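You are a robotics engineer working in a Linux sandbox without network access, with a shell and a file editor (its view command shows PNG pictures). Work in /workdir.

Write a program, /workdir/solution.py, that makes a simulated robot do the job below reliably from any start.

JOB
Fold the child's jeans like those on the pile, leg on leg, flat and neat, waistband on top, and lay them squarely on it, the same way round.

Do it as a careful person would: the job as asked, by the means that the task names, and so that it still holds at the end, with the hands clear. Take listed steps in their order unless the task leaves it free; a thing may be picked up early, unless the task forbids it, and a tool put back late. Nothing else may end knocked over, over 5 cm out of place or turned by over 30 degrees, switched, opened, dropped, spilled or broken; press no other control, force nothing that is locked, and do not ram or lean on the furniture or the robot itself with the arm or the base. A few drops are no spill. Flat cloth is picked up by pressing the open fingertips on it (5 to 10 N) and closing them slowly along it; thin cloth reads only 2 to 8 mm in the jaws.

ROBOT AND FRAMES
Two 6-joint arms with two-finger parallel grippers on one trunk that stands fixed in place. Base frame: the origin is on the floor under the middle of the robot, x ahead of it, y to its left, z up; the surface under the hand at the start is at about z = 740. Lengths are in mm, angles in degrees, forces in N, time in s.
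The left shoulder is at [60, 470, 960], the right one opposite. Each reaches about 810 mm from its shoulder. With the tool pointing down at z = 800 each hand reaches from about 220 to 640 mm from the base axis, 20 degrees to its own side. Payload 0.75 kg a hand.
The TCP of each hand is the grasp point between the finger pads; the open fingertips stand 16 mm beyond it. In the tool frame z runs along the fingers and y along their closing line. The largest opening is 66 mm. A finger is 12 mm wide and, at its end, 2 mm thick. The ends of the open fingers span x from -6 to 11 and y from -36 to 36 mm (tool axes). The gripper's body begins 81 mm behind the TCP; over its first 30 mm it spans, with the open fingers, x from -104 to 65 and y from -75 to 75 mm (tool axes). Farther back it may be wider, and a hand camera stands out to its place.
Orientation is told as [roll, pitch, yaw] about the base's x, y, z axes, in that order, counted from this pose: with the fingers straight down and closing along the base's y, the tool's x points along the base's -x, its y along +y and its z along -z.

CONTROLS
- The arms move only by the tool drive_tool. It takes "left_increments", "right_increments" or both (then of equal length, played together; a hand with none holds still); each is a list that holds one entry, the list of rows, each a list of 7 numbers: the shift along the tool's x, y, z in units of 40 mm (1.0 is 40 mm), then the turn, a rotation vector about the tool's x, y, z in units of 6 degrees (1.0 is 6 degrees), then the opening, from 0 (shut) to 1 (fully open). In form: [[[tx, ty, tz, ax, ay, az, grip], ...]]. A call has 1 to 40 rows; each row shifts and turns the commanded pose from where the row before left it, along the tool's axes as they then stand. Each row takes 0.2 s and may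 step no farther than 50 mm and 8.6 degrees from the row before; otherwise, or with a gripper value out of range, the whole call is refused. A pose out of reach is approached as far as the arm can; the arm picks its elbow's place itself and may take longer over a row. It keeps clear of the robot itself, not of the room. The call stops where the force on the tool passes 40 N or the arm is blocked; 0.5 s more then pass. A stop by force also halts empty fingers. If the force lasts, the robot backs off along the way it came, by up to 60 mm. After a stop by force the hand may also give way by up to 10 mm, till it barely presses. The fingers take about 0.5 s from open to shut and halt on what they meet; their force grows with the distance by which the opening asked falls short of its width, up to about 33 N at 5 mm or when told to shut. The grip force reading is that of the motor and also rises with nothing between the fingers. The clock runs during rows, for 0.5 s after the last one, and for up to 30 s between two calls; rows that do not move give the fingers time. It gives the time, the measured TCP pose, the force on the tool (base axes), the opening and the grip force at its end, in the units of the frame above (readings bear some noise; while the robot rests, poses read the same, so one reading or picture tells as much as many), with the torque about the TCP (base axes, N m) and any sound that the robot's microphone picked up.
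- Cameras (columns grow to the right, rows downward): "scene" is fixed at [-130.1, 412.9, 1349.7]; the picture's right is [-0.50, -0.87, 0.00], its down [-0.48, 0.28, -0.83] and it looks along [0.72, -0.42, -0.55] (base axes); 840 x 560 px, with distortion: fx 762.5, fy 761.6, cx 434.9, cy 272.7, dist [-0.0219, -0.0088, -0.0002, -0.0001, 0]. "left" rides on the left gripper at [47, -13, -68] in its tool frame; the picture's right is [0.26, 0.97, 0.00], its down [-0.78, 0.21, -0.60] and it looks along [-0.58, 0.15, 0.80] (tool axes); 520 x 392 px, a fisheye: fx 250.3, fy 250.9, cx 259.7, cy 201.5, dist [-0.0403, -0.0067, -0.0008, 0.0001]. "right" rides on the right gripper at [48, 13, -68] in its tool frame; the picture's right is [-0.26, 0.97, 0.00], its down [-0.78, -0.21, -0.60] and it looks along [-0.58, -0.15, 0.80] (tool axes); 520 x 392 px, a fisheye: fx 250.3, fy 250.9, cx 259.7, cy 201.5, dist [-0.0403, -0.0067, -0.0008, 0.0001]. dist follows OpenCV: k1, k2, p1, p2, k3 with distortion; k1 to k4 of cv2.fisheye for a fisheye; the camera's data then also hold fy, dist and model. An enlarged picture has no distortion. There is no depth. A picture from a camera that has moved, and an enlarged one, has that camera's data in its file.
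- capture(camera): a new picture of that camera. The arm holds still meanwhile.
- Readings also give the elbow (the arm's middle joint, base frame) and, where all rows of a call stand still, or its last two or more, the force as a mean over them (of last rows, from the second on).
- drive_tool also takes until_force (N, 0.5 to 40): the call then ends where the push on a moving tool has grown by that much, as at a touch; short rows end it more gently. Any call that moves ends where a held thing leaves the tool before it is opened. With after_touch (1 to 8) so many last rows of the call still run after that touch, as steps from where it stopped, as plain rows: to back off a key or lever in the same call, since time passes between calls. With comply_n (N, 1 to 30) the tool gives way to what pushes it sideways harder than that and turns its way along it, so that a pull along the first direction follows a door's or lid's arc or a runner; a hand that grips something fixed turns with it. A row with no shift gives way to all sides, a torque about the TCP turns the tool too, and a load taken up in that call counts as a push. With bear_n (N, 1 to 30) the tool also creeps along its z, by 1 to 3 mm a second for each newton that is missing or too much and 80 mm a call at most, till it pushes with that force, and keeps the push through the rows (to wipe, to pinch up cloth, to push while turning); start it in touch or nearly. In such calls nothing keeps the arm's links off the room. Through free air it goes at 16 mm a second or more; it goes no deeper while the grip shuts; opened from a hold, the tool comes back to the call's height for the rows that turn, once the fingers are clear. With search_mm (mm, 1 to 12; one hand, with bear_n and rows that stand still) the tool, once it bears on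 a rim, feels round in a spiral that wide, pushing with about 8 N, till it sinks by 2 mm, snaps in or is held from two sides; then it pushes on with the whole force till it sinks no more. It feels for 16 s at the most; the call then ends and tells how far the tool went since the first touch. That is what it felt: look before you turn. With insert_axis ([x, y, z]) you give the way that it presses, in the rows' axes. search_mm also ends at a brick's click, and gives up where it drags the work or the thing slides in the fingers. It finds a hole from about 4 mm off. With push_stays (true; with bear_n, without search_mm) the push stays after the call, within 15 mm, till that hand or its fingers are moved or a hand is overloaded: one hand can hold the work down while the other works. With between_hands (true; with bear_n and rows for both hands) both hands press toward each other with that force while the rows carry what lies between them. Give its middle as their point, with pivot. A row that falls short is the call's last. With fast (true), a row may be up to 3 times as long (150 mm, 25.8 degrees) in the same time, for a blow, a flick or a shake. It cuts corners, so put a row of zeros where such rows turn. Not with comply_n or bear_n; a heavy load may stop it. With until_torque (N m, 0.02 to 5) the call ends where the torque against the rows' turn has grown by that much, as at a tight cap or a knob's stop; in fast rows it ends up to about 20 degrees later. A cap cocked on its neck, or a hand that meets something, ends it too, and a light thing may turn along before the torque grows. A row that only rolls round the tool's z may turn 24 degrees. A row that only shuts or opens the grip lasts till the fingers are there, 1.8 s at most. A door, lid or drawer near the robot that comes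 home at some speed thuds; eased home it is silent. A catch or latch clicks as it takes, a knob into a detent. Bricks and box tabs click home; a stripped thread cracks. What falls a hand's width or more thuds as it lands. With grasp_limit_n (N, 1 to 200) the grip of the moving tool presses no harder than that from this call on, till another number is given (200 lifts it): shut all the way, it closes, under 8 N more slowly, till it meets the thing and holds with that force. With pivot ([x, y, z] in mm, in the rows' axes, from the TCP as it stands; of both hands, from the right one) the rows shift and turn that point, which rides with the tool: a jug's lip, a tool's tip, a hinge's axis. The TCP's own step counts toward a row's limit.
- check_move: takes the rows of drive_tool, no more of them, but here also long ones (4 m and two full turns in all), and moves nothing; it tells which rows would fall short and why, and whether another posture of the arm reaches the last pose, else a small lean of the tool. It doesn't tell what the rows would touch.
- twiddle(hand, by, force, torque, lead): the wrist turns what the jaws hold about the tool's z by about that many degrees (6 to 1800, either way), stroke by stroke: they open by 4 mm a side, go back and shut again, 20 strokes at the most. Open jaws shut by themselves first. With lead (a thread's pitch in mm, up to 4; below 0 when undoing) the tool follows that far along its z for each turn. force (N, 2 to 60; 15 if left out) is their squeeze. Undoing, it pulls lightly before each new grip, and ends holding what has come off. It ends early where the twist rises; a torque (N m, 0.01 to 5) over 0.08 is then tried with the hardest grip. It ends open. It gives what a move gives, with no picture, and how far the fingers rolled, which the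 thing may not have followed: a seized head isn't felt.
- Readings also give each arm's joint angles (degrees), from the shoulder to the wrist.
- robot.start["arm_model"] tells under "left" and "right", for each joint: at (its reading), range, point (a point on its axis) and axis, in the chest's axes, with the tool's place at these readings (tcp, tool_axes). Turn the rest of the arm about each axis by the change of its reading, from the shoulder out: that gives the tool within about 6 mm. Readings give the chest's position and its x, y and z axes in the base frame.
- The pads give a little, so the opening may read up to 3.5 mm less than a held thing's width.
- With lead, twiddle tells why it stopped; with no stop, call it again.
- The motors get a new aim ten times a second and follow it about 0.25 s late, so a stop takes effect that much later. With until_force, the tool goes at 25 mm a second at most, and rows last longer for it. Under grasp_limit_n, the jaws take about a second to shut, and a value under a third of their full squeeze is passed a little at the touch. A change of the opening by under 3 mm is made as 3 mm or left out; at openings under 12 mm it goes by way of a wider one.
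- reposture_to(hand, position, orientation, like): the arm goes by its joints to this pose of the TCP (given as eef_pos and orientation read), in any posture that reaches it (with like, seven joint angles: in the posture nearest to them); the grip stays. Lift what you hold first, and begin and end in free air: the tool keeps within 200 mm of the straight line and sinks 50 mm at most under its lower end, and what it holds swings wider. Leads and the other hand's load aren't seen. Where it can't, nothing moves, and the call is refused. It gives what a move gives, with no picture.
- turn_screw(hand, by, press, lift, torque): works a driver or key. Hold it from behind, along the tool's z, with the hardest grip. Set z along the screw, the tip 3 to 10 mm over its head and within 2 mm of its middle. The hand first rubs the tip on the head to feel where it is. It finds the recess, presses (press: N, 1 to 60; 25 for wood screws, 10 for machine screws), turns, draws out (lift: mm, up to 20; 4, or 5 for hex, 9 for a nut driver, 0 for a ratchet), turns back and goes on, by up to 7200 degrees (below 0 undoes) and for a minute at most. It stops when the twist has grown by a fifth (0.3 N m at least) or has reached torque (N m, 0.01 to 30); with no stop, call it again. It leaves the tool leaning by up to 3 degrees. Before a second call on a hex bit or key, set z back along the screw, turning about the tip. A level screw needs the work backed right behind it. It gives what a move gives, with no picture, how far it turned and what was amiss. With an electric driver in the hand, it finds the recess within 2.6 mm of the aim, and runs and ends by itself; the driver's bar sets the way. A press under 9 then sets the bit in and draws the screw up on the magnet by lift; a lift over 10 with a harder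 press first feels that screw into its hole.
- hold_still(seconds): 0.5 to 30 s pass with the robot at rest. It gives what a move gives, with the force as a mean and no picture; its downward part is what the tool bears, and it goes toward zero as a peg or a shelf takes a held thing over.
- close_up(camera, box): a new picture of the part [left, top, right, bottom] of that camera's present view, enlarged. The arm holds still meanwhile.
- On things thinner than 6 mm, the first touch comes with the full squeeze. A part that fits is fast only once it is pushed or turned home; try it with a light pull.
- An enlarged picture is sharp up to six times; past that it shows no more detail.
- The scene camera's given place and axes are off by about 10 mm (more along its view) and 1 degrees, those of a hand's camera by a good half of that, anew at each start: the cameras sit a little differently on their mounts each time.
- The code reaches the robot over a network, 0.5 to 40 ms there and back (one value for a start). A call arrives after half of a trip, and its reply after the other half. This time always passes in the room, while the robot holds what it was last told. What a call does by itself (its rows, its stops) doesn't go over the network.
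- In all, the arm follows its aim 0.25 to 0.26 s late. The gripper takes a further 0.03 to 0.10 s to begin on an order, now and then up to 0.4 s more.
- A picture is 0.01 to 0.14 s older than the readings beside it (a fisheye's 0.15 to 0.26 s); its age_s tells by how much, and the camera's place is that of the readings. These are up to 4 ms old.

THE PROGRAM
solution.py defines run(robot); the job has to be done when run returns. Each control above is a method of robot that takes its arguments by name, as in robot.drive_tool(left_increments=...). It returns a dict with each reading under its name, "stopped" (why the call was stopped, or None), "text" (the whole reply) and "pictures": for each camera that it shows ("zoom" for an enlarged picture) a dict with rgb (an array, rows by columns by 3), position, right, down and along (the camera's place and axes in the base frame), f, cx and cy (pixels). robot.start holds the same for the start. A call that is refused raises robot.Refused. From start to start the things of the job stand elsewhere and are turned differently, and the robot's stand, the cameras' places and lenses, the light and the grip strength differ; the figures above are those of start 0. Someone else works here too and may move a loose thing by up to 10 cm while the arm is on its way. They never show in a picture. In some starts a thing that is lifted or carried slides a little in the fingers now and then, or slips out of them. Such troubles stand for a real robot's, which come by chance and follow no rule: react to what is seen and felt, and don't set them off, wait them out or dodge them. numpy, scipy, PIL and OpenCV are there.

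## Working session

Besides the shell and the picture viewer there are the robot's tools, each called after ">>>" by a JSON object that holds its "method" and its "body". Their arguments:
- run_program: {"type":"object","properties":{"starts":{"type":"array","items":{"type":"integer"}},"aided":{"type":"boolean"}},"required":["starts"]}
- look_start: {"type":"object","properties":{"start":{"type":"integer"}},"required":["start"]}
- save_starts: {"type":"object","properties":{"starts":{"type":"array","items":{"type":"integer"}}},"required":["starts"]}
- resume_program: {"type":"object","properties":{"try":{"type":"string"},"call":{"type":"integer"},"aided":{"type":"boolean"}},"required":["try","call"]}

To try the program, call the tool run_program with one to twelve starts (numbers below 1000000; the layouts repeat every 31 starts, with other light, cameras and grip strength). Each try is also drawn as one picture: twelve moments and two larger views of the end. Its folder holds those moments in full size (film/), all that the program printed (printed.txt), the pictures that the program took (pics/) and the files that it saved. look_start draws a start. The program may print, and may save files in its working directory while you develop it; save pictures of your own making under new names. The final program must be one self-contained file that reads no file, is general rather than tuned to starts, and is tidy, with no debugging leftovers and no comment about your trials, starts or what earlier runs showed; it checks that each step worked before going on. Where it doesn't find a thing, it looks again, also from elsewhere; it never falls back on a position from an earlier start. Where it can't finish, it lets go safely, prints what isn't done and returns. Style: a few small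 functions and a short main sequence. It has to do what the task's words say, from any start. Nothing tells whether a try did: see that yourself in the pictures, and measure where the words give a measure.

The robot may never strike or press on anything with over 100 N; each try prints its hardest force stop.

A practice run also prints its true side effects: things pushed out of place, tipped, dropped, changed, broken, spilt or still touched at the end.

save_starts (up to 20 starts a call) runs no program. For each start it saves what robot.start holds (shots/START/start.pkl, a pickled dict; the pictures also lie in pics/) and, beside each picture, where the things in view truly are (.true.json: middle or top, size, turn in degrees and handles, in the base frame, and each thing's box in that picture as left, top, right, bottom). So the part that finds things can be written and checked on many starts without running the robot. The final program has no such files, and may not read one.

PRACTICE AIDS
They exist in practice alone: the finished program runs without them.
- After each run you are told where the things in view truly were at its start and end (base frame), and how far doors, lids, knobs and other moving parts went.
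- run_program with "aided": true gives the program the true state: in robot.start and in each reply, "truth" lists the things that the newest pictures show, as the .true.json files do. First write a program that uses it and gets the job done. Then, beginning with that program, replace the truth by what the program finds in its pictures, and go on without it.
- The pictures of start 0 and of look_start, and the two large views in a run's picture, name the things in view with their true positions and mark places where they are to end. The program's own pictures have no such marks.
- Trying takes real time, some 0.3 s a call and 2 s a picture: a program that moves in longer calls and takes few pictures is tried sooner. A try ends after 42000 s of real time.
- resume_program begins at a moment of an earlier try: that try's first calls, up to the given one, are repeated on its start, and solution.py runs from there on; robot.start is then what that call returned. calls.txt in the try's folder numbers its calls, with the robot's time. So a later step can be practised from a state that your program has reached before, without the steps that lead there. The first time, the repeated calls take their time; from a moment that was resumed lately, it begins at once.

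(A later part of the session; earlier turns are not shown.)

```bash
cd /workdir; wc -l dev/*.py solution.py
```

```text
    61 dev/ba.py
   343 dev/core.py
    52 dev/dbg.py
    21 dev/e1.py
    10 dev/e10.py
    18 dev/e11.py
    22 dev/e2.py
    13 dev/e3.py
    38 dev/e4.py
    70 dev/e5.py
    71 dev/e6.py
    46 dev/e7.py
    42 dev/e8.py
    28 dev/e9.py
    15 dev/grid.py
   270 dev/job.py
     2 dev/keys.py
    24 dev/kin.py
    11 dev/lay.py
    12 dev/lib0.py
    68 dev/lib1.py
    44 dev/mock.py
    14 dev/mos.py
    20 dev/res.py
   110 dev/see.py
    12 dev/sheet.py
    28 dev/show.py
     8 dev/state.py
    23 dev/sv.py
    34 dev/vis.py
   795 solution.py
  2325 total
```

```bash
cd /workdir; cat dev/core.py
```

```text
import copy

import cv2
import numpy as np
from scipy import ndimage
from scipy.linalg import block_diag
from scipy.spatial.transform import Rotation
from scipy.stats import siegelslopes

HANDS = ("left", "right")
TABLE = 740.0
UP = np.array([0.0, 0.0, 1.0])
FINGERS_DOWN = np.diag([-1.0, 1.0, -1.0])
TIP = np.array([3.0, 0.0, 16.0])  # between the fingertips, in the tool frame
TIP_CORNERS = np.array([[8.0, -33.0, 16.0], [8.0, 33.0, 16.0]])  # as a hand's camera sees them
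WRIST_TO_TIP = 216.0
MOST_STRETCH = 580.0
HALF_OPENING = 33.0
# Spread of the unknown errors: six joint zeros, then the camera's turn and shift on its mount.
ERROR_SPREAD = np.r_[np.radians([1.5, 1.5, 1.5, 4, 2, 6, 0.7, 0.7, 0.7]), 5, 5, 5]
PICTURE_SPREAD = np.r_[np.radians([0.4, 0.4, 0.4]), 1.2, 1.2, 1.2]


class Trouble(Exception):
    """A step that could not be done."""


# ---------------------------------------------------------------- geometry

def vec(*values):
    return np.array(values, float)


def turn(rotation_vector):
    return Rotation.from_rotvec(rotation_vector).as_matrix()


def turn_between(a, b):
    return Rotation.from_matrix(b @ a.T).as_rotvec()


def heading(direction):
    return np.degrees(np.arctan2(direction[1], direction[0]))


def bearing(degrees):
    return vec(np.cos(np.radians(degrees)), np.sin(np.radians(degrees)), 0)


def tool(yaw, lean=0.0, toward=0.0):
    """The tool turned by yaw, its fingers swung out of the vertical by lean toward a heading."""
    return turn(np.radians(lean) * bearing(toward - 90)) @ turn(np.radians(yaw) * UP) @ FINGERS_DOWN


def joint_motions(model, angles, point):
    """How each joint turns and moves a point on the tool (6 x 6), and the tool's pose."""
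    rotation, shift, columns = np.eye(3), np.zeros(3), []
    for axis, place, zero, angle in zip(model["axis"], model["point"], model["at"], angles):
        if any(axis):
            axis, place = rotation @ axis, rotation @ place + shift
            columns.append(np.r_[axis, np.cross(axis, point - model["chest"] - place)])
            step = turn(axis * np.radians(angle - zero))
            rotation, shift = step @ rotation, step @ (shift - place) + place
    pose = rotation @ model["tcp"] + shift + model["chest"], rotation @ np.transpose(model["tool_axes"])
    return np.transpose(columns), pose


# ---------------------------------------------------------------- arms

class Arms:
    """Both arms, moved and read by the true place of their fingertips."""

    def __init__(self, robot):
        self.robot, self.reply = robot, robot.start
        chest = vec(*self.reply["chest position"])
        self.model = {h: dict(robot.start["arm_model"][h], chest=chest) for h in HANDS}
        self.errors = {h: np.zeros(12) for h in HANDS}
        self.grip = {h: 1.0 for h in HANDS}
        self.woods = {h: [] for h in HANDS}
        self.command, self.goal = {}, {}
        self.start_from_readings()

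    def start_from_readings(self):
        for hand in HANDS:
            self.command[hand], self.goal[hand] = self.reading(hand), self.pose(hand)

    def reading(self, hand):
        tilt = Rotation.from_euler("xyz", self.reply[hand + "_orientation"], degrees=True)
        return vec(*self.reply[hand + "_eef_pos"]), tilt.as_matrix() @ FINGERS_DOWN

    def angles(self, hand):
        return vec(*self.reply[hand + "_joint angles"])

    def width(self, hand):
        return self.reply[hand + "_width"]

    def pose(self, hand):
        tcp, axes = self.reading(hand)
        error = joint_motions(self.model[hand], self.angles(hand), tcp)[0] @ self.errors[hand][:6]
        axes = turn(error[:3]) @ axes
        return tcp + error[3:] + axes @ TIP, axes

    def from_shoulder(self, hand, point):
        return point - self.model[hand]["point"][1] - self.model[hand]["chest"]

    def stretch(self, hand, tip, axes):
        """Distance from the shoulder to the wrist."""
        return np.linalg.norm(self.from_shoulder(hand, tip - WRIST_TO_TIP * axes[:, 2]))

    def reachable(self, hand, tip, axes):
        """The pose, with the wrist leaned off the robot's body or toward its shoulder as far as needed."""
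        axes = turn(np.radians(np.clip(0.8 * (245 - tip[0]), 0, 30) * (tip[2] < TABLE + 120)) * bearing(90)) @ axes
        step = turn(np.radians(1) * bearing(heading(self.from_shoulder(hand, tip)) - 90))
        for _ in range(80):
            if self.stretch(hand, tip, axes) > MOST_STRETCH:
                axes = step @ axes
        return tip, axes

    def correct(self, errors):
        """Take newly measured errors of the arms into account."""
        before = {h: self.pose(h) for h in HANDS}
        self.errors = errors
        for hand, (was_at, was_held) in before.items():
            (at, held), (tip, axes) = self.pose(hand), self.goal[hand]
            self.goal[hand] = tip + at - was_at, held @ was_held.T @ axes

    def commands_for(self, hand, poses):
        """The TCP commands that bring the fingertips truly to these successive poses."""
        angles, commands = self.angles(hand), []
        moving = [any(axis) for axis in self.model[hand]["axis"]]
        weights = vec(200, 200, 200, 1, 1, 1)
        for tip, axes in poses:
            tcp = tip - axes @ TIP
            for _ in range(3):
                motions, (at, held) = joint_motions(self.model[hand], angles, tcp)
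                error = motions @ self.errors[hand][:6]
                miss = (np.r_[turn_between(held, axes), tcp - at] - error) * weights
                scaled = motions * weights[:, None]
                angles[moving] += np.degrees(np.linalg.solve(scaled.T @ scaled + 200 * np.eye(6), scaled.T @ miss))
            commands.append((tcp - error[3:], turn(-error[:3]) @ axes))
        return commands

    def follow(self, paths, grips=None, **options):
        """Drive each hand through its list of (tip, axes), one a row; tell why it stopped, if so."""
        openings = {h: np.linspace(self.grip[h], (grips or {}).get(h, self.grip[h]), len(paths[h]) + 1) for h in paths}
        self.grip.update(grips or {})
        commands = {h: [self.command[h]] + self.commands_for(h, path) for h, path in paths.items()}
        rows = {h: [] for h in paths}
        for i in range(len(next(iter(paths.values())))):
            steps = {h: (c[i + 1][0] - c[i][0], turn_between(c[i][1], c[i + 1][1])) for h, c in commands.items()}
            parts = int(max(max(np.linalg.norm(s) / 49, np.linalg.norm(t) / 0.148) for s, t in steps.values())) + 1
            for hand, (shift, spin) in steps.items():
                for part in range(parts):
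                    axes = turn(spin * part / parts) @ commands[hand][i][1]
                    row = np.r_[shift @ axes / 40, np.degrees(spin) @ axes / 6] / parts
                    rows[hand].append([*map(float, row), float(openings[hand][i + 1])])
        for hand, path in paths.items():
            self.command[hand], self.goal[hand] = commands[hand][-1], path[-1]
        for first in range(0, len(next(iter(rows.values()))), 40):
            batch = {h + "_increments": [r[first:first + 40]] for h, r in rows.items()}
            self.reply = self.robot.drive_tool(**batch, **options)
            stopped = self.reply["stopped"] or ("out of reach" if "out of reach" in self.reply["text"] else None)
            if stopped:
                for hand in paths:
                    self.command[hand], self.goal[hand] = self.reading(hand), self.pose(hand)
                return stopped
        return None

    def move(self, goals, step=45.0, grips=None, **options):
        """Go straight through each hand's (tip, axes), or list of them, at step mm a row."""
        ways = {h: [self.goal[h]] + (g if isinstance(g, list) else [g]) for h, g in goals.items()}
        paths = {h: [] for h in goals}
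        for i in range(1, len(next(iter(ways.values())))):
            legs = {h: (w[i][0] - w[i - 1][0], turn_between(w[i - 1][1], w[i][1])) for h, w in ways.items()}
            count = int(max(max(np.linalg.norm(s) / step, np.linalg.norm(t) / 0.135) for s, t in legs.values())) + 1
            for hand, (shift, spin) in legs.items():
                tip, axes = ways[hand][i - 1]
                paths[hand] += [(tip + shift * k / count, turn(spin * k / count) @ axes) for k in range(1, count + 1)]
        return self.follow(paths, grips, **options)

    def shift(self, shifts, **options):
        return self.move({h: (self.goal[h][0] + s, self.goal[h][1]) for h, s in shifts.items()}, **options)

    def settle(self, goals):
        """Take out what the soft joints have left between the hands and their goals."""
        trims = {}
        for hand, (tip, axes) in goals.items():
            at, held = self.pose(hand)
            trims[hand] = self.goal[hand][0] + tip - at, axes @ held.T @ self.goal[hand][1]
        return self.move(trims)

    def set_grip(self, grips, **options):
        return self.follow({h: [self.goal[h]] for h in grips}, grips, **options)

    def picture(self, hand):
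        """A picture of a hand's camera, with how the arm's errors move that camera."""
        picture = self.robot.capture(camera=hand)["pictures"][hand]
        tcp, axes = self.reading(hand)
        joints = joint_motions(self.model[hand], self.angles(hand), picture["position"])[0]
        picture.update(hand=hand, tool=(tcp, axes), motions=np.hstack([joints, block_diag(axes, axes)]))
        picture["error"] = picture["motions"] @ self.errors[hand]
        self.woods[hand].append(wood_colour(picture))
        picture["wood"] = np.median(self.woods[hand], axis=0)
        picture["layers"] = colour_layers(picture)
        return picture


# ---------------------------------------------------------------- cameras

def light_and_blueness(picture):
    smooth = cv2.GaussianBlur(picture["rgb"].astype(np.float32) + 4, (0, 0), 1)
    return smooth.mean(axis=2), np.log(smooth[..., 2] / smooth[..., 0])


def wood_colour(picture):
    """The brightness and blueness of the bare table in a picture."""
    table = project(picture, grid(range(280, 740, 10), range(-480, 520, 10), TABLE), picture["error"])
    light, blueness = (ndimage.map_coordinates(layer, table.T[::-1], order=0) for layer in light_and_blueness(picture))
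    bright = np.percentile(light[light > 20], 80)
    return bright, np.percentile(blueness[light > bright / 2], 20)


def colour_layers(picture):
    """Per pixel: how much it is denim, its log brightness, and whether it is clear of the dark robot."""
    (light, blueness), (wood_light, wood_blueness) = light_and_blueness(picture), picture["wood"]
    denim = np.clip((blueness - wood_blueness - 0.12) / 0.3, 0, 1)
    clear = cv2.erode((light > 0.46 * wood_light).astype(np.uint8), np.ones((5, 5), np.uint8))
    return np.dstack([denim, np.log(picture["rgb"].mean(axis=2) + 4), clear]).astype(np.float32)


def project(picture, points, error):
    """Pixels of points in a fisheye picture whose camera is off by error (turn, shift)."""
    axes = turn(error[:3]) @ np.transpose([picture["right"], picture["down"], picture["along"]])
    x, y, z = np.moveaxis((points - picture["position"] - error[3:]) @ axes, -1, 0)
    radius = np.hypot(x, y) + 1e-9
    angle = np.minimum(np.arctan2(radius, z), 1.3)
    scale = angle * np.polyval([*picture["dist"][::-1], 1], angle ** 2) / radius
    return np.stack([picture["cx"] + picture["f"] * x * scale, picture["cy"] + picture["fy"] * y * scale], -1)


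def sample(picture, points):
    """The picture's layers at a grid of points, and the rays to them."""
    pixels = project(picture, points, picture["error"]).astype(np.float32)
    layers = cv2.remap(picture["layers"], pixels[..., 0], pixels[..., 1], cv2.INTER_LINEAR)
    return layers, points - picture["position"] - picture["error"][3:]


def grid(xs, ys, z):
    x, y = np.meshgrid(xs, ys, indexing="ij")
    return np.stack([x, y, np.full(x.shape, float(z))], -1)


def fingertip_pixels(pictures, expected):
    """The corners of the two dark fingertips, which stay put while the scene changes."""
    light = np.percentile([p["rgb"].mean(axis=2) for p in pictures], 70, axis=0)
    found = []
    for (u, v), inward in zip(expected.astype(int) - 50, (0.6, -0.6)):
        window = light[v:v + 120, u:u + 100]
        dark = window < np.percentile(window, [2, 70]).mean()
        _, labels, stats, _ = cv2.connectedComponentsWithStats(dark.astype(np.uint8))
        rows, columns = np.nonzero(labels == 1 + np.argmax(stats[1:, cv2.CC_STAT_AREA]))
        corner = np.argmax(inward * columns - rows)
        found.append([u + columns[corner], v + rows[corner]])
    return np.array(found, float)


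def errors_from_fingertips(pictures):
    """Mean and covariance of a hand's errors once its camera has seen the fingertips."""
    picture, (tcp, axes) = pictures[0], pictures[0]["tool"]
    corners, mount = tcp + TIP_CORNERS @ axes.T, picture["motions"] * (np.arange(12) >= 6)
    seen = fingertip_pixels(pictures, project(picture, corners, np.zeros(6))).ravel()
    mean, prior = np.zeros(12), np.diag(ERROR_SPREAD ** 2)
    for _ in range(3):
        pixels = [project(picture, corners, mount @ (mean + 1e-4 * d)).ravel() for d in np.eye(13, 12, -1)]
        slope = np.transpose(pixels[1:] - pixels[0]) / 1e-4
        gain = prior @ slope.T @ np.linalg.inv(slope @ prior @ slope.T + 2.0 * np.eye(4))
        mean = gain @ (seen - pixels[0] + slope @ mean)
    return mean, prior - gain @ slope @ prior


def table_pattern(picture, points, spacing, blur):
    """Outline and grain of the table as one picture shows them: values, weights, slopes by camera error."""
    layers, rays = sample(picture, points)
    steep = -rays[..., 2] / np.linalg.norm(rays, axis=-1)
    seen = ((layers[..., 2] > 0.99) & (steep > 0.35)).astype(np.float32)

    def smooth(layer, size):
        return cv2.GaussianBlur(layer * seen, (0, 0), size / spacing) / (cv2.GaussianBlur(seen, (0, 0), size / spacing) + 1e-3)

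    grain = smooth(layers[..., 1], max(blur / 2, 2)) - smooth(layers[..., 1], 2 * blur + 4)
    values = np.dstack([smooth(layers[..., 0], blur), 6 * grain * (blur < 10)])
    weights = seen * np.clip(2 * cv2.GaussianBlur(seen, (0, 0), blur / spacing) - 1, 0, 1) ** 2 * steep ** 2
    gx, gy = np.gradient(values, spacing, axis=(0, 1))
    slope = np.stack([gx, gy, -(gx * rays[..., :1] + gy * rays[..., 1:2]) / rays[..., 2:]], -1)
    slopes = -np.concatenate([np.cross(rays[:, :, None], slope), slope], -1)
    return values.ravel(), np.repeat(weights.ravel(), 2), slopes.reshape(-1, 6)


def align(pictures, covariance, blurs):
    """Shift the pictures' camera errors till they agree on the table; return how far each still differs."""
    start = np.concatenate([p["error"] for p in pictures])
    errors, stiffness = start.copy(), np.linalg.inv(covariance)
    for blur in blurs:
        spacing = min(8, max(3, blur * 0.7))
        points = grid(np.arange(200, 760, spacing), np.arange(-230, 560, spacing), TABLE + 5)
        values, weights, slopes = map(np.array, zip(*(table_pattern(p, points, spacing, blur) for p in pictures)))
        differences = values - np.average(values, 0, weights + 1e-9)
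        shared = weights * (weights.sum(0) > weights + 0.05)
        misfit = np.sqrt((shared * differences ** 2).sum(1) / (shared.sum(1) + 1e-9))
        weights = weights / (1 + (differences / 0.15) ** 2) * 25 * (spacing / blur) ** 2 + 1e-9
        differences = values - np.average(values, 0, weights)
        weighted = slopes * weights[..., None]
        common = np.hstack(weighted) / np.sqrt(weights.sum(0))[:, None]
        normal = block_diag(*(weighted.transpose(0, 2, 1) @ slopes)) - common.T @ common
        pull = np.einsum("npk,np->nk", weighted, differences).ravel()
        errors -= np.linalg.solve(normal + stiffness, pull + stiffness @ (errors - start))
        for picture, error in zip(pictures, errors.reshape(-1, 6)):
            picture["error"] = error.copy()
    return misfit


def calibrate(pictures):
    """Each hand's errors from pictures of the same table, and how far the pictures still differ."""
    priors = [errors_from_fingertips([p for p in pictures if p["hand"] == h]) for h in HANDS]
    mean, spread = np.concatenate([m for m, _ in priors]), block_diag(*(c for _, c in priors))
    motions = np.vstack([np.hstack([p["motions"] * (p["hand"] == h) for h in HANDS]) for p in pictures])
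    covariance = motions @ spread @ motions.T + np.diag(np.tile(PICTURE_SPREAD ** 2, len(pictures)))
    for picture, error in zip(pictures, (motions @ mean).reshape(-1, 6)):
        picture["error"] = error
    misfit = align(pictures, covariance, [30] * 3 + [14] * 3 + [6] * 4 + [3] * 4)
    found = np.concatenate([p["error"] for p in pictures]) - motions @ mean
    mean = mean + spread @ motions.T @ np.linalg.solve(covariance, found)
    return dict(zip(HANDS, mean.reshape(2, 12))), misfit


def top_view(pictures, points):
    """Denim share, log brightness and coverage at a grid of points, from the steepest clear views."""
    total, cover = 0, 1e-9
    for picture in pictures:
        layers, rays = sample(picture, points)
        weight = (layers[..., 2] > 0.99) * (rays[..., 2] / np.linalg.norm(rays, axis=-1)) ** 8
        total, cover = total + layers[..., :2] * weight[..., None], cover + weight
    return total[..., 0] / cover, total[..., 1] / cover, cover > 1e-3
```

```bash
cd /workdir; cat dev/see.py
```

```text
# ---------------------------------------------------------------- finding the cloth

PILE_TOP = TABLE + 52
CELL = 2.5


def sides(u, v):
    """Slice by slice along u: where the slice is, and its least and greatest v."""
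    slices = np.round((u - u.min()) / 5).astype(int)
    filled = np.unique(slices)
    return u.min() + 5 * filled, ndimage.minimum(v, slices, filled), ndimage.maximum(v, slices, filled)


def slant(u, v):
    """The angle of the line on which most of the points lie."""
    near = np.abs(v - np.polyval(siegelslopes(v, u), u)) < 5
    return np.degrees(np.arctan(np.polyfit(u[near], v[near], 1)[0]))


class Outline:
    """Cloth seen from above, with axes of its own: u along it from its first end, v leftward from its middle."""

    def __init__(self, points, direction, guide=0.5, skip=0.0):
        """Square up to the right side (guide 0) or the middle line (0.5), leaving out a first share."""
        self.points = points = points * [1, 1, 0]
        for _ in range(3):
            u, right, left = sides(points @ bearing(direction), points @ bearing(direction + 90))
            first = int(skip * len(u))
            direction += slant(u[first:], (right + guide * (left - right))[first:])
        self.direction, self.along, self.across = direction, bearing(direction), bearing(direction + 90)
        _, right, left = sides(points @ self.along, points @ self.across)
        _, start, end = sides(points @ self.across, points @ self.along)
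        (right, start), (left, end) = [[np.percentile(side, share) for side in pair]
                                       for pair, share in (((right, start), 20), ((left, end), 80))]
        self.origin = start * self.along + (right + left) / 2 * self.across
        self.length, self.width, self.area = end - start, left - right, len(points) * CELL ** 2

    def at(self, u, v, z=0.0):
        return self.origin + u * self.along + v * self.across + (TABLE + z) * UP

    def place_of(self, point):
        return (point - self.origin) @ self.along, (point - self.origin) @ self.across

    def placed(self, origin, direction):
        """The same outline moved to another origin and direction."""
        moved = copy.copy(self)
        moved.origin, moved.direction = origin * [1, 1, 0], direction
        moved.along, moved.across = bearing(direction), bearing(direction + 90)
        moved.points = moved.origin + np.transpose(self.place_of(self.points)) @ [moved.along, moved.across]
        return moved

    def to_edge(self, point, outward):
        """How far the cloth goes on from a point toward a heading."""
        offsets = self.points - point
        return np.max(offsets[np.abs(offsets @ bearing(outward + 90)) < 3] @ bearing(outward), initial=0)

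    def middle_at(self, u):
        """The middle of the cloth across, at u."""
        along, across = self.place_of(self.points)
        return np.mean(across[np.abs(along - u) < 8])


def denim_patches(pictures, z, least_width, without=None):
    """The points of each patch of denim at height z that is nowhere narrower than least_width."""
    points = grid(np.arange(160, 790, CELL), np.arange(-600, 600, CELL), z)
    denim = ndimage.binary_fill_holes(top_view(pictures, points)[0] > 0.5)
    if without:
        u, v = without.place_of(points)
        denim &= (np.abs(u - without.length / 2) > without.length / 2 + 6) | (np.abs(v) > without.width / 2 + 6)
    radius = least_width / 2 / CELL
    cores, count = ndimage.label(ndimage.distance_transform_edt(denim) > radius)
    patches = [points[denim & (ndimage.distance_transform_edt(cores != n) < 1.45 * radius)] for n in range(1, count + 1)]
    return [patch for patch in patches if len(patch) * CELL ** 2 > 20000]


def waistband_mark(pictures, outline, z):
    """How much more the seams of a waistband show near the outline's last end than near its first."""
    u, v, _ = np.moveaxis(grid(np.arange(8, outline.length - 8), np.linspace(-0.1, 0.3, 30) * outline.width, 0), -1, 0)
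    light = top_view(pictures, outline.at(u[..., None], v[..., None], z - TABLE))[1]
    lines = np.median(np.abs(ndimage.gaussian_filter(light, 1.5) - ndimage.gaussian_filter(light, (5, 1.5))), axis=1)
    return lines[-40:].max() / (lines[:40].max() + 1e-9)


def find_pile(pictures):
    """The pile's top, with u running toward its waistband."""
    patches = [patch for patch in denim_patches(pictures, PILE_TOP, 135) if len(patch) * CELL ** 2 < 70000]
    if not patches:
        raise Trouble("I see no pile")
    points = min(patches, key=lambda patch: patch[:, 1].mean())
    _, size, angle = cv2.minAreaRect(points[:, :2].astype(np.float32))
    pile = Outline(points, angle + 90 * (size[0] < size[1]))
    turned = Outline(points, pile.direction - 180)
    return max(pile, turned, key=lambda outline: waistband_mark(pictures, outline, PILE_TOP))


def cloth_points(pictures, height, pile):
    patches = denim_patches(pictures, TABLE + height, 20, without=pile)
    if not patches:
        raise Trouble("I don't see the jeans")
    return max(patches, key=len)


def find_open_jeans(pictures, pile):
    """The jeans lying open, with u running from the waist to the hems."""
    points = cloth_points(pictures, 6, pile)
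    jeans = Outline(points, heading(np.linalg.eigh(np.cov(points[:, :2].T))[1][:, 1]))
    u, v = jeans.place_of(jeans.points)
    return jeans if u[np.abs(v) < 15].mean() < jeans.length / 2 else Outline(points, jeans.direction - 180)
```

```bash
cd /workdir; cat dev/job.py; cat dev/dbg.py; cat dev/e11.py; cat dev/build.sh
```

```text
# ---------------------------------------------------------------- looking

# Fingertip place, yaw and lean of the views from which the cameras are checked against each other.
SURVEY = {"left": [(400, 330, 1020, 0, -25), (380, 200, 1020, 0, -30), (340, 300, 900, -50, 0),
                   (500, 400, 900, -90, 0), (540, 250, 870, 60, 0), (520, 330, 850, 0, 15)],
          "right": [(400, -385, 1030, 0, -25), (320, -120, 975, 0, -15), (330, -150, 900, 50, 0),
                    (480, -230, 900, 90, 0), (470, -120, 900, -60, 0), (540, -150, 870, 0, 20)]}


def look_from(arms, poses):
    arms.move({h: [pose, pose] for h, pose in poses.items()})
    return [arms.picture(h) for h in poses]


def look_at(arms, spots):
    """Two pictures by each hand from as steeply above its spot as it can reach."""
    pictures = []
    for swing in (-20, 20):
        poses = {}
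        for hand, spot in spots.items():
            yaw = heading(arms.from_shoulder(hand, spot)) + swing
            for lean in range(24, -30, -3):
                poses[hand] = vec(*spot[:2], 1010) - (75 - 3.5 * lean) * bearing(yaw), tool(yaw, -lean, yaw)
                if arms.stretch(hand, *poses[hand]) < 560:
                    break
        pictures += look_from(arms, poses)
    return pictures


def survey(arms):
    """Look over the whole table, and measure from that how far the arms are off their readings."""
    pictures = [arms.picture(h) for h in HANDS]
    for views in zip(*SURVEY.values()):
        pictures += look_from(arms, {h: (vec(*view[:3]), tool(*view[3:])) for h, view in zip(HANDS, views)})
    errors, misfit = calibrate(pictures)
    note("misfit", (misfit * 100).astype(int), {h: np.r_[np.degrees(e[:6])] for h, e in errors.items()})
    if np.median(misfit) > 0.15:
        raise Trouble("the pictures of the table don't agree")
    arms.correct(errors)
    return pictures


def look_at_pile(arms, guess):
    tag("pile")
    pile = find_pile(look_at(arms, {"right": guess.at(guess.length / 2, 0)}))
    seen("pile", pile)
    return pile


# ---------------------------------------------------------------- pinching

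def pinch_pose(arms, hand, spot, outward):
    """The open hand with its inner fingertip on a spot, leaning sideways as far as reach needs; None if it can't."""
    tip = spot + HALF_OPENING * bearing(outward)
    away = arms.from_shoulder(hand, tip)
    yaw = outward - 90 * np.sign(away @ bearing(outward - 90))
    yaw = (yaw + 180) % 360 - 180
    for lean in range(0, 42, 2):
        if arms.stretch(hand, tip, tool(yaw, lean, yaw)) < MOST_STRETCH:
            return tip, tool(yaw, lean, yaw)
    return None


def edge_miss(picture, edge, outward):
    """How far beyond the expected point a close picture shows the cloth's edge."""
    out, side, _ = np.moveaxis(grid(np.arange(-22, 23), np.arange(-3, 4), 0), -1, 0)
    points = edge + out[..., None] * bearing(outward) + side[..., None] * bearing(outward + 90) + 6 * UP
    layers = sample(picture, points)[0]
    return np.sum((layers[..., 0].mean(axis=1) > 0.5) | (layers[..., 2].mean(axis=1) < 0.5)) - 22.5


def pinch(arms, cloth, spots, squeeze):
    """Pinch the cloth's edge at each hand's (spot, outward heading); return where the inner fingertips held it."""
    hover = {h: pinch_pose(arms, h, spot + 32 * UP, outward) for h, (spot, outward) in spots.items()}
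    if any(pose is None for pose in hover.values()):
        raise Trouble("the jeans are out of reach")
    arms.move({h: [(tip + 50 * UP, axes), (tip, axes)] for h, (tip, axes) in hover.items()})
    arms.settle(hover)
    down = {}
    for hand, (spot, outward) in spots.items():
        miss = edge_miss(arms.picture(hand), spot + cloth.to_edge(spot, outward) * bearing(outward), outward)
        note(hand, "edge miss", miss, "depth", cloth.to_edge(spot, outward))
        if abs(miss) > 18:
            raise Trouble("the jeans aren't where I saw them")
        down[hand] = hover[hand][0] - arms.pose(hand)[0] + miss * bearing(outward) - C["press"] * UP
    arms.shift(down, step=12)
    light = {h: -6 * UP for h in spots if arms.reply[h + "_wrist_force"][2] < 7}
    if light:
        arms.shift(light)
    held = {h: arms.pose(h)[0] - HALF_OPENING * bearing(outward) for h, (_, outward) in spots.items()}
    inward = {h: -bearing(outward) for h, (_, outward) in spots.items()}
    paths = {h: [(arms.goal[h][0] + d * inward[h], arms.goal[h][1])
                 for d in np.minimum(C["lead"] + np.arange(11) * 3.3, C["shift"])] for h in spots}
    arms.follow(paths, {h: 0.0 for h in spots}, grasp_limit_n=squeeze)
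    arms.follow({h: [arms.goal[h]] * 2 for h in spots})
    [arms.picture(h) for h in spots]
    if any(arms.width(h) < 1 for h in spots):
        raise Trouble("the fingers caught no cloth")
    return held


def let_go(arms, hands):
    arms.set_grip({h: 1.0 for h in hands})
    arms.move({h: arms.reachable(h, arms.goal[h][0] + 90 * UP, arms.goal[h][1]) for h in hands}, step=30)


# ---------------------------------------------------------------- folding

def fold_leg_on_leg(arms, jeans):
    """Take the far leg by its hip and its hem's corner and turn it over onto the near one."""
    across = jeans.direction + 90
    hip = jeans.at(C["hip_u"], jeans.to_edge(jeans.at(C["hip_u"], 0), across) - C["hip_depth"])
    corner = jeans.at(*jeans.place_of(jeans.points[np.argmax(jeans.points @ bearing(across - 45))]))
    corner -= C["corner_depth"] * bearing(across - 45)
    spots, slants = {}, {}
    for hand, spot, choices in (("left", hip, range(18, 70, 5)), ("right", corner, range(-45, -75, -5))):
        slants[hand] = next((s for s in choices if pinch_pose(arms, hand, spot + 32 * UP, across + s)), choices[0])
        spots[hand] = spot, across + slants[hand]
    tag("pinch1")
    held = pinch(arms, jeans, spots, C["squeeze1"])
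    tag("fold1")
    paths = {h: [] for h in HANDS}
    for hand in HANDS:
        (u, v), axes = jeans.place_of(held[hand]), arms.goal[hand][1]
        note(hand, "held", u, v, "slant", slants[hand])
        upright = turn_between(axes, tool(heading(axes[:, 1]) - 90))
        for share in np.arange(1, 17) / 16:
            side, rise = np.cos(np.pi * share), np.sin(np.pi * share)
            if hand == "left":
                tip = jeans.at(u + 8 * rise, v * side + C["short"][0] * share, C["H"] * v * rise + 6 + 19 * share ** 2)
            else:
                height = np.interp(side, [-1, -0.45, 0, 0.55, 0.9, 1], C["hem_z"])
                tip = jeans.at(u - 8 * rise, v * side + C["short"][1] * share, height)
            swing = -2 * slants[hand] * np.clip((share - 0.15) / 0.65, 0, 1)
            paths[hand].append(arms.reachable(hand, tip, turn(np.radians(swing) * UP) @ turn(upright * min(1, 2 * share)) @ axes))
    arms.follow(paths)
    arms.settle({h: path[-1] for h, path in paths.items()})
    [arms.picture(h) for h in HANDS]
    let_go(arms, HANDS)


def look_at_strip(arms, before, pile):
    tag("strip")
    pictures = look_at(arms, {"left": before.at(0.2 * before.length, -80), "right": before.at(0.8 * before.length, -110)})
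    strip = Outline(cloth_points(pictures, 12, pile), before.direction, guide=0, skip=0.35)
    seen("strip", strip)
    return strip


def arc(start, end, height, count):
    shares = np.arange(1, count + 1) / count
    return [start + (end - start) * (1 - np.cos(np.pi * s)) / 2 + height * np.sin(np.pi * s) * UP for s in shares]


def turn_over(arms, hand, end, height):
    """Carry what a hand holds in an arc to a point, and let go there."""
    start, axes = arms.goal[hand][0], tool(heading(arms.goal[hand][1][:, 1]) - 90)
    path = [arms.reachable(hand, tip, axes) for tip in arc(start, end, height, int(np.linalg.norm(end - start) / 21))]
    arms.follow({hand: path})
    arms.settle({hand: path[-1]})
    arms.picture(hand)
    let_go(arms, [hand])


def take_by_both_ends(arms, strip, pile):
    """Pinch the waist, draw the hems clear of the pile and pinch them; return the strip and the (u, v) held."""
    places = {}
    for hand, u, outward in (("left", 0, strip.direction + 180), ("right", strip.length, strip.direction)):
        inside = strip.at(u, strip.middle_at(abs(u - 25))) - 60 * bearing(outward)
        spot = inside + (strip.to_edge(inside, outward) - C["end_depth"][hand == "right"]) * bearing(outward)
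        places[hand] = strip.place_of(pinch(arms, strip, {hand: (spot, outward)}, C["squeeze2"])[hand])
        note(hand, "held", *places[hand], "of", strip.length, strip.width)
        if hand == "left":
            gap = np.linalg.norm(pile.points - strip.at(strip.length, strip.middle_at(strip.length - 25), -TABLE), axis=1).min()
            if gap < 75:
                strip = strip.placed(strip.origin - (90 - gap) * strip.along, strip.direction)
            arms.move({hand: (strip.at(*places[hand], 15), arms.goal[hand][1])}, step=20)
    return strip, places


def fold_in_thirds(arms, strip, pile):
    """Fold the hems over the knees and the waist over both, into a packet as long as the pile."""
    tag("pinch2")
    strip, places = take_by_both_ends(arms, strip, pile)
    (waist_u, waist_v), (hem_u, hem_v) = places["left"], places["right"]
    tag("fold2")
    lane = strip.placed(vec(np.clip(strip.at(0.55 * strip.length, 0)[0], 360, 395), 365, 0), -90)
    arms.move({"left": [(strip.at(waist_u, waist_v, 25), arms.goal["left"][1]), (lane.at(waist_u, waist_v, 22), tool(0))],
               "right": [(strip.at(hem_u - 8, hem_v, 75), arms.goal["right"][1]), (lane.at(hem_u - 8, hem_v, 75), tool(0))]}, step=25)
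    crease = 2 * pile.length + C["crease"]
    turn_over(arms, "right", lane.at(2 * crease - hem_u, hem_v + C["hem_in"], 28), C["H2"])
    tag("doubled")
    pull = lane.at(waist_u, waist_v) - lane.at(0.6 * crease, -10)
    lane = lane.placed(lane.origin + 105 * pull / np.linalg.norm(pull), -90)
    arms.move({"left": (lane.at(waist_u, waist_v, 22), tool(0))}, step=20)
    pictures = look_at(arms, {"right": lane.at(crease - 80, 0)})
    doubled = Outline(cloth_points(pictures, 14, pile), -90, guide=0, skip=0.45)
    seen("doubled", doubled); note("left tip in doubled", *doubled.place_of(arms.pose("left")[0]), "crease", crease)
    arms.move({"right": (vec(400, -230, 1000), tool(20))})
    tag("fold3")
    side = waist_v + (strip.width - doubled.width) / 2 + C["waist_in"]
    turn_over(arms, "left", doubled.at(doubled.length - waist_u - C["waist_gap"], side, C["z3"]), C["H3"])
    return doubled


# ---------------------------------------------------------------- laying it on the pile

def scooping(direction, lean):
    """The tool pointing toward a heading, one finger above the other."""
    return tool(direction - 90, lean, direction)


def look_at_packet(arms, doubled, pile):
    tag("packet")
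    centre = doubled.at(0.75 * doubled.length, 0)
    arms.move({"left": (vec(centre[0], centre[1] + 230, 970), tool(-90))})
    packet = Outline(cloth_points(look_at(arms, {"right": centre}), 22, pile), doubled.direction)
    seen("packet", packet)
    tag("packetL"); seen("packetL", Outline(cloth_points([arms.picture("left")], 20, pile), doubled.direction))
    return packet


def scoop_up(arms, packet, pile):
    """Slide one finger under the packet's waistband end and shut; return the (u, v) held."""
    inward, lean = packet.direction + 180, C["lean"]
    axes = scooping(inward, lean)
    lift = HALF_OPENING * axes[:, 1] + 3 * UP
    ready = packet.at(packet.length + C["before"], C["scoop_v"], 15) + lift, axes
    arms.move({"right": [(ready[0] + 110 * UP + 15 * packet.along, scooping(inward, 35)), (ready[0] + 45 * UP, axes), ready]})
    arms.settle({"right": ready})
    arms.picture("right")
    arms.shift({"right": ready[0] - arms.pose("right")[0] - 27 * UP}, step=10)
    arms.shift({"right": -C["advance"] * packet.along}, step=10)
    arms.picture("right")
    arms.set_grip({"right": 0.0}, grasp_limit_n=25)
    arms.picture("right")
    tag("heldL"); seen("heldL", Outline(cloth_points([arms.picture("left")], 20, pile), packet.direction))
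    place = packet.place_of(arms.pose("right")[0])
    note("scooped", *place)
    return place


def lay_on_pile(arms, packet, place, pile):
    """Let the packet hang from the hand, set its lower end on the pile's near edge and lay it down along the pile."""
    tag("carry")
    (u, v), tip, inward, back = place, arms.pose("right")[0], packet.direction + 180, pile.direction + 180
    top, near = PILE_TOP - TABLE, (pile.length - packet.length) / 2
    way = [(tip + 50 * UP + 20 * packet.along, scooping(inward, 50)),
           (tip + 140 * UP + 80 * packet.along, scooping(inward, 30)),
           (tip * [1, 1, 0] + 170 * packet.along + (PILE_TOP + u + 30) * UP, scooping(inward + 30, 0)),
           (pile.at(near + C["touch"], v, top + u + 30), scooping(back, 0))]
    arms.move({"right": [arms.reachable("right", *pose) for pose in way], "left": [(vec(380, 100, 930), tool(-85, 25, -85))] * 4}, step=28)
    arms.picture("left")
    tag("lay")
    path = [arms.reachable("right", pile.at(near + C["touch"] + (u - C["lay_short"] - C["touch"]) * np.sin(angle), v, top + 28 + (u - 38) * np.cos(angle)),
                           scooping(back, C["lay_lean"] * angle / (np.pi / 2))) for angle in np.linspace(0, np.pi / 2, 15)]
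    arms.move({"right": path[0]}, step=20)
    arms.picture("left")
    arms.follow({"right": path[1:]})
    arms.settle({"right": path[-1]})
    arms.picture("left"); note("release lean", np.degrees(np.arcsin(-path[-1][1][:, 2] @ pile.along)))
    tag("release")
    arms.shift({"right": 10 * UP}, step=4, grips={"right": 0.6})
    tip = arms.goal["right"][0]
    arms.move({"right": [arms.reachable("right", tip + 45 * pile.along + 30 * UP, scooping(back, 25)),
                         arms.reachable("right", tip + 65 * pile.along + 100 * UP, scooping(back, 10))]}, step=15)
    arms.set_grip({"right": 1.0})
    arms.picture("left")


# ================================================================ dev harness
import pickle, traceback, time
np.set_printoptions(suppress=True, linewidth=250, precision=1)
SAVE = {"pics": [], "marks": {}, "seen": []}
def log(*a):
    with open('log.txt', 'a') as f: print(*[round(float(x), 1) if isinstance(x, (float, np.floating)) else x for x in a], file=f)
def note(*a): log('  >', *a)
def seen(name, o):
    SAVE['seen'].append((name, SAVE.get('tag'), dict(o.__dict__)))
    log('  > SEEN', name, 'origin', o.origin[:2], 'dir', o.direction, 'L', o.length, 'W', o.width, 'A', o.area / 100)
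class Proxy:
    def __init__(s, robot):
        s.r = robot; s.start = robot.start; s.Refused = robot.Refused; s.things = {}; s.n = 0; s.note(robot.start)
    def note(s, rep):
        tr = rep.get('truth')
        if tr:
            for t in (tr['things'] if isinstance(tr, dict) else tr):
                if t['name'] == 'folded jeans' and t['centre'][2] < 770: continue
                old = s.things.get(t['name']); s.things[t['name']] = t
                if t['name'] == 'folded jeans' and (old is None or np.abs(np.array(old['centre']) - t['centre']).max() > 1.5): log('      truth pile', t['centre'], t['yaw'])
                if t['name'] == 'small jeans' and (old is None or np.abs(np.array(old['own_corners']) - t['own_corners']).max() > 1.5):
                    log('      truth own', np.array(t['own_corners']).astype(int).tolist(), 'box', np.array(t['corners']).astype(int)[:, :2].tolist(), 'top', t['top_z'], 'neck', t.get('neck'))
    def __getattr__(s, name):
        def call(**kw):
            rep = getattr(s.r, name)(**kw); s.n += 1; s.note(rep); return rep
        return call
_follow, _picture = Arms.follow, Arms.picture
def follow(self, paths, grips=None, **options):
    want = {h: p[-1] for h, p in paths.items()}
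    stopped = _follow(self, paths, grips, **options); r = self.reply
    for h, (tip, axes) in want.items():
        at, held = self.pose(h)
        log(f"#{self.robot.n} t={r['t']:.1f} {h[0]} goal={tip.round().astype(int).tolist()} off={(at-tip).round().astype(int).tolist()} ang={np.degrees(np.linalg.norm(turn_between(axes,held))):.0f} F={np.round(r[h+'_wrist_force']).astype(int).tolist()} w={r[h+'_width']}")
    for l in r['text'].split('\n'):
        if l and not l.startswith(('left_', 'right_', 'chest', 't:', 'left joints', 'right joints', 'stops so far')): log('   !!', l[:260])
    return stopped
def picture(self, hand):
    p = _picture(self, hand); p['tag'] = SAVE.get('tag', ''); p['t'] = self.reply['t']; p['truth'] = dict(self.robot.things); p['tip'] = self.pose(hand); SAVE['pics'].append(p); SAVE['errors'] = self.errors; return p
Arms.follow, Arms.picture = follow, picture
def tag(name):
    SAVE['tag'] = name; log('==', name)
def run(robot):
    key = robot.start['left_eef_pos'][0], robot.start['right_eef_pos'][0]
    start = KEYS.get(key); C.update(VAR.get(start, {})); log('start', start, VAR.get(start)); SAVE['C'] = C
    try:
        main(Proxy(robot))
    except Exception:
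        log(traceback.format_exc())
    for p in SAVE['pics']: p.pop('layers', None)
    pickle.dump(SAVE, open('log.pkl', 'wb'))

C = dict(press=36, lead=12, shift=45, hip_u=90, hip_depth=25, corner_depth=32, squeeze1=25, short=(0, 0), H=0.92, hem_z=[20, 70, 120, 100, 45, 6],
         end_depth=(38, 34), squeeze2=15, crease=22, hem_in=0, H2=60, waist_in=3, waist_gap=2, z3=40, H3=135,
         lean=54, before=12, scoop_v=0, advance=70, touch=0, lay_short=10, lay_lean=45)
VAR = {31: dict(hip_u=70, end_depth=(30, 28)), 62: dict(hem_z=[20, 85, 140, 110, 45, 6], end_depth=(46, 42), lean=48), 93: dict(hip_u=105, squeeze2=25, H3=160, z3=30), 124: dict(corner_depth=26, H3=110, lay_lean=10)}
def main(robot):
    arms = Arms(robot); tag('survey'); pictures = survey(arms)
    pile = look_at_pile(arms, find_pile(pictures[3:4]))
    jeans = find_open_jeans(pictures[:3] + pictures[4:], pile); seen('jeans', jeans)
    fold_leg_on_leg(arms, jeans)
    strip = look_at_strip(arms, jeans, pile)
    doubled = fold_in_thirds(arms, strip, pile)
    pile = look_at_pile(arms, pile)
    packet = look_at_packet(arms, doubled, pile)
    tag('scoop'); place = scoop_up(arms, packet, pile)
    lay_on_pile(arms, packet, place, pile)
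    tag('end'); pictures = look_at(arms, {'right': pile.at(pile.length / 2, 0)})
    seen('end', Outline(min(denim_patches(pictures, PILE_TOP + 22, 100), key=lambda p: p[:, 1].mean()), pile.direction))
#!/bin/bash
# build.sh eN -> solution.py
cd /workdir; python3 - > dev/keys.py <<'P'
import glob,pickle
K={}
for f in glob.glob('shots/*/start.pkl'):
    s=pickle.load(open(f,'rb')); K[(s['left_eef_pos'][0],s['right_eef_pos'][0])]=int(f.split('/')[1])
print('\nKEYS =',K)
P
cat dev/core.py dev/see.py dev/job.py dev/dbg.py dev/keys.py dev/$1.py > solution.py; python3 -c "import solution" && echo built; date
```

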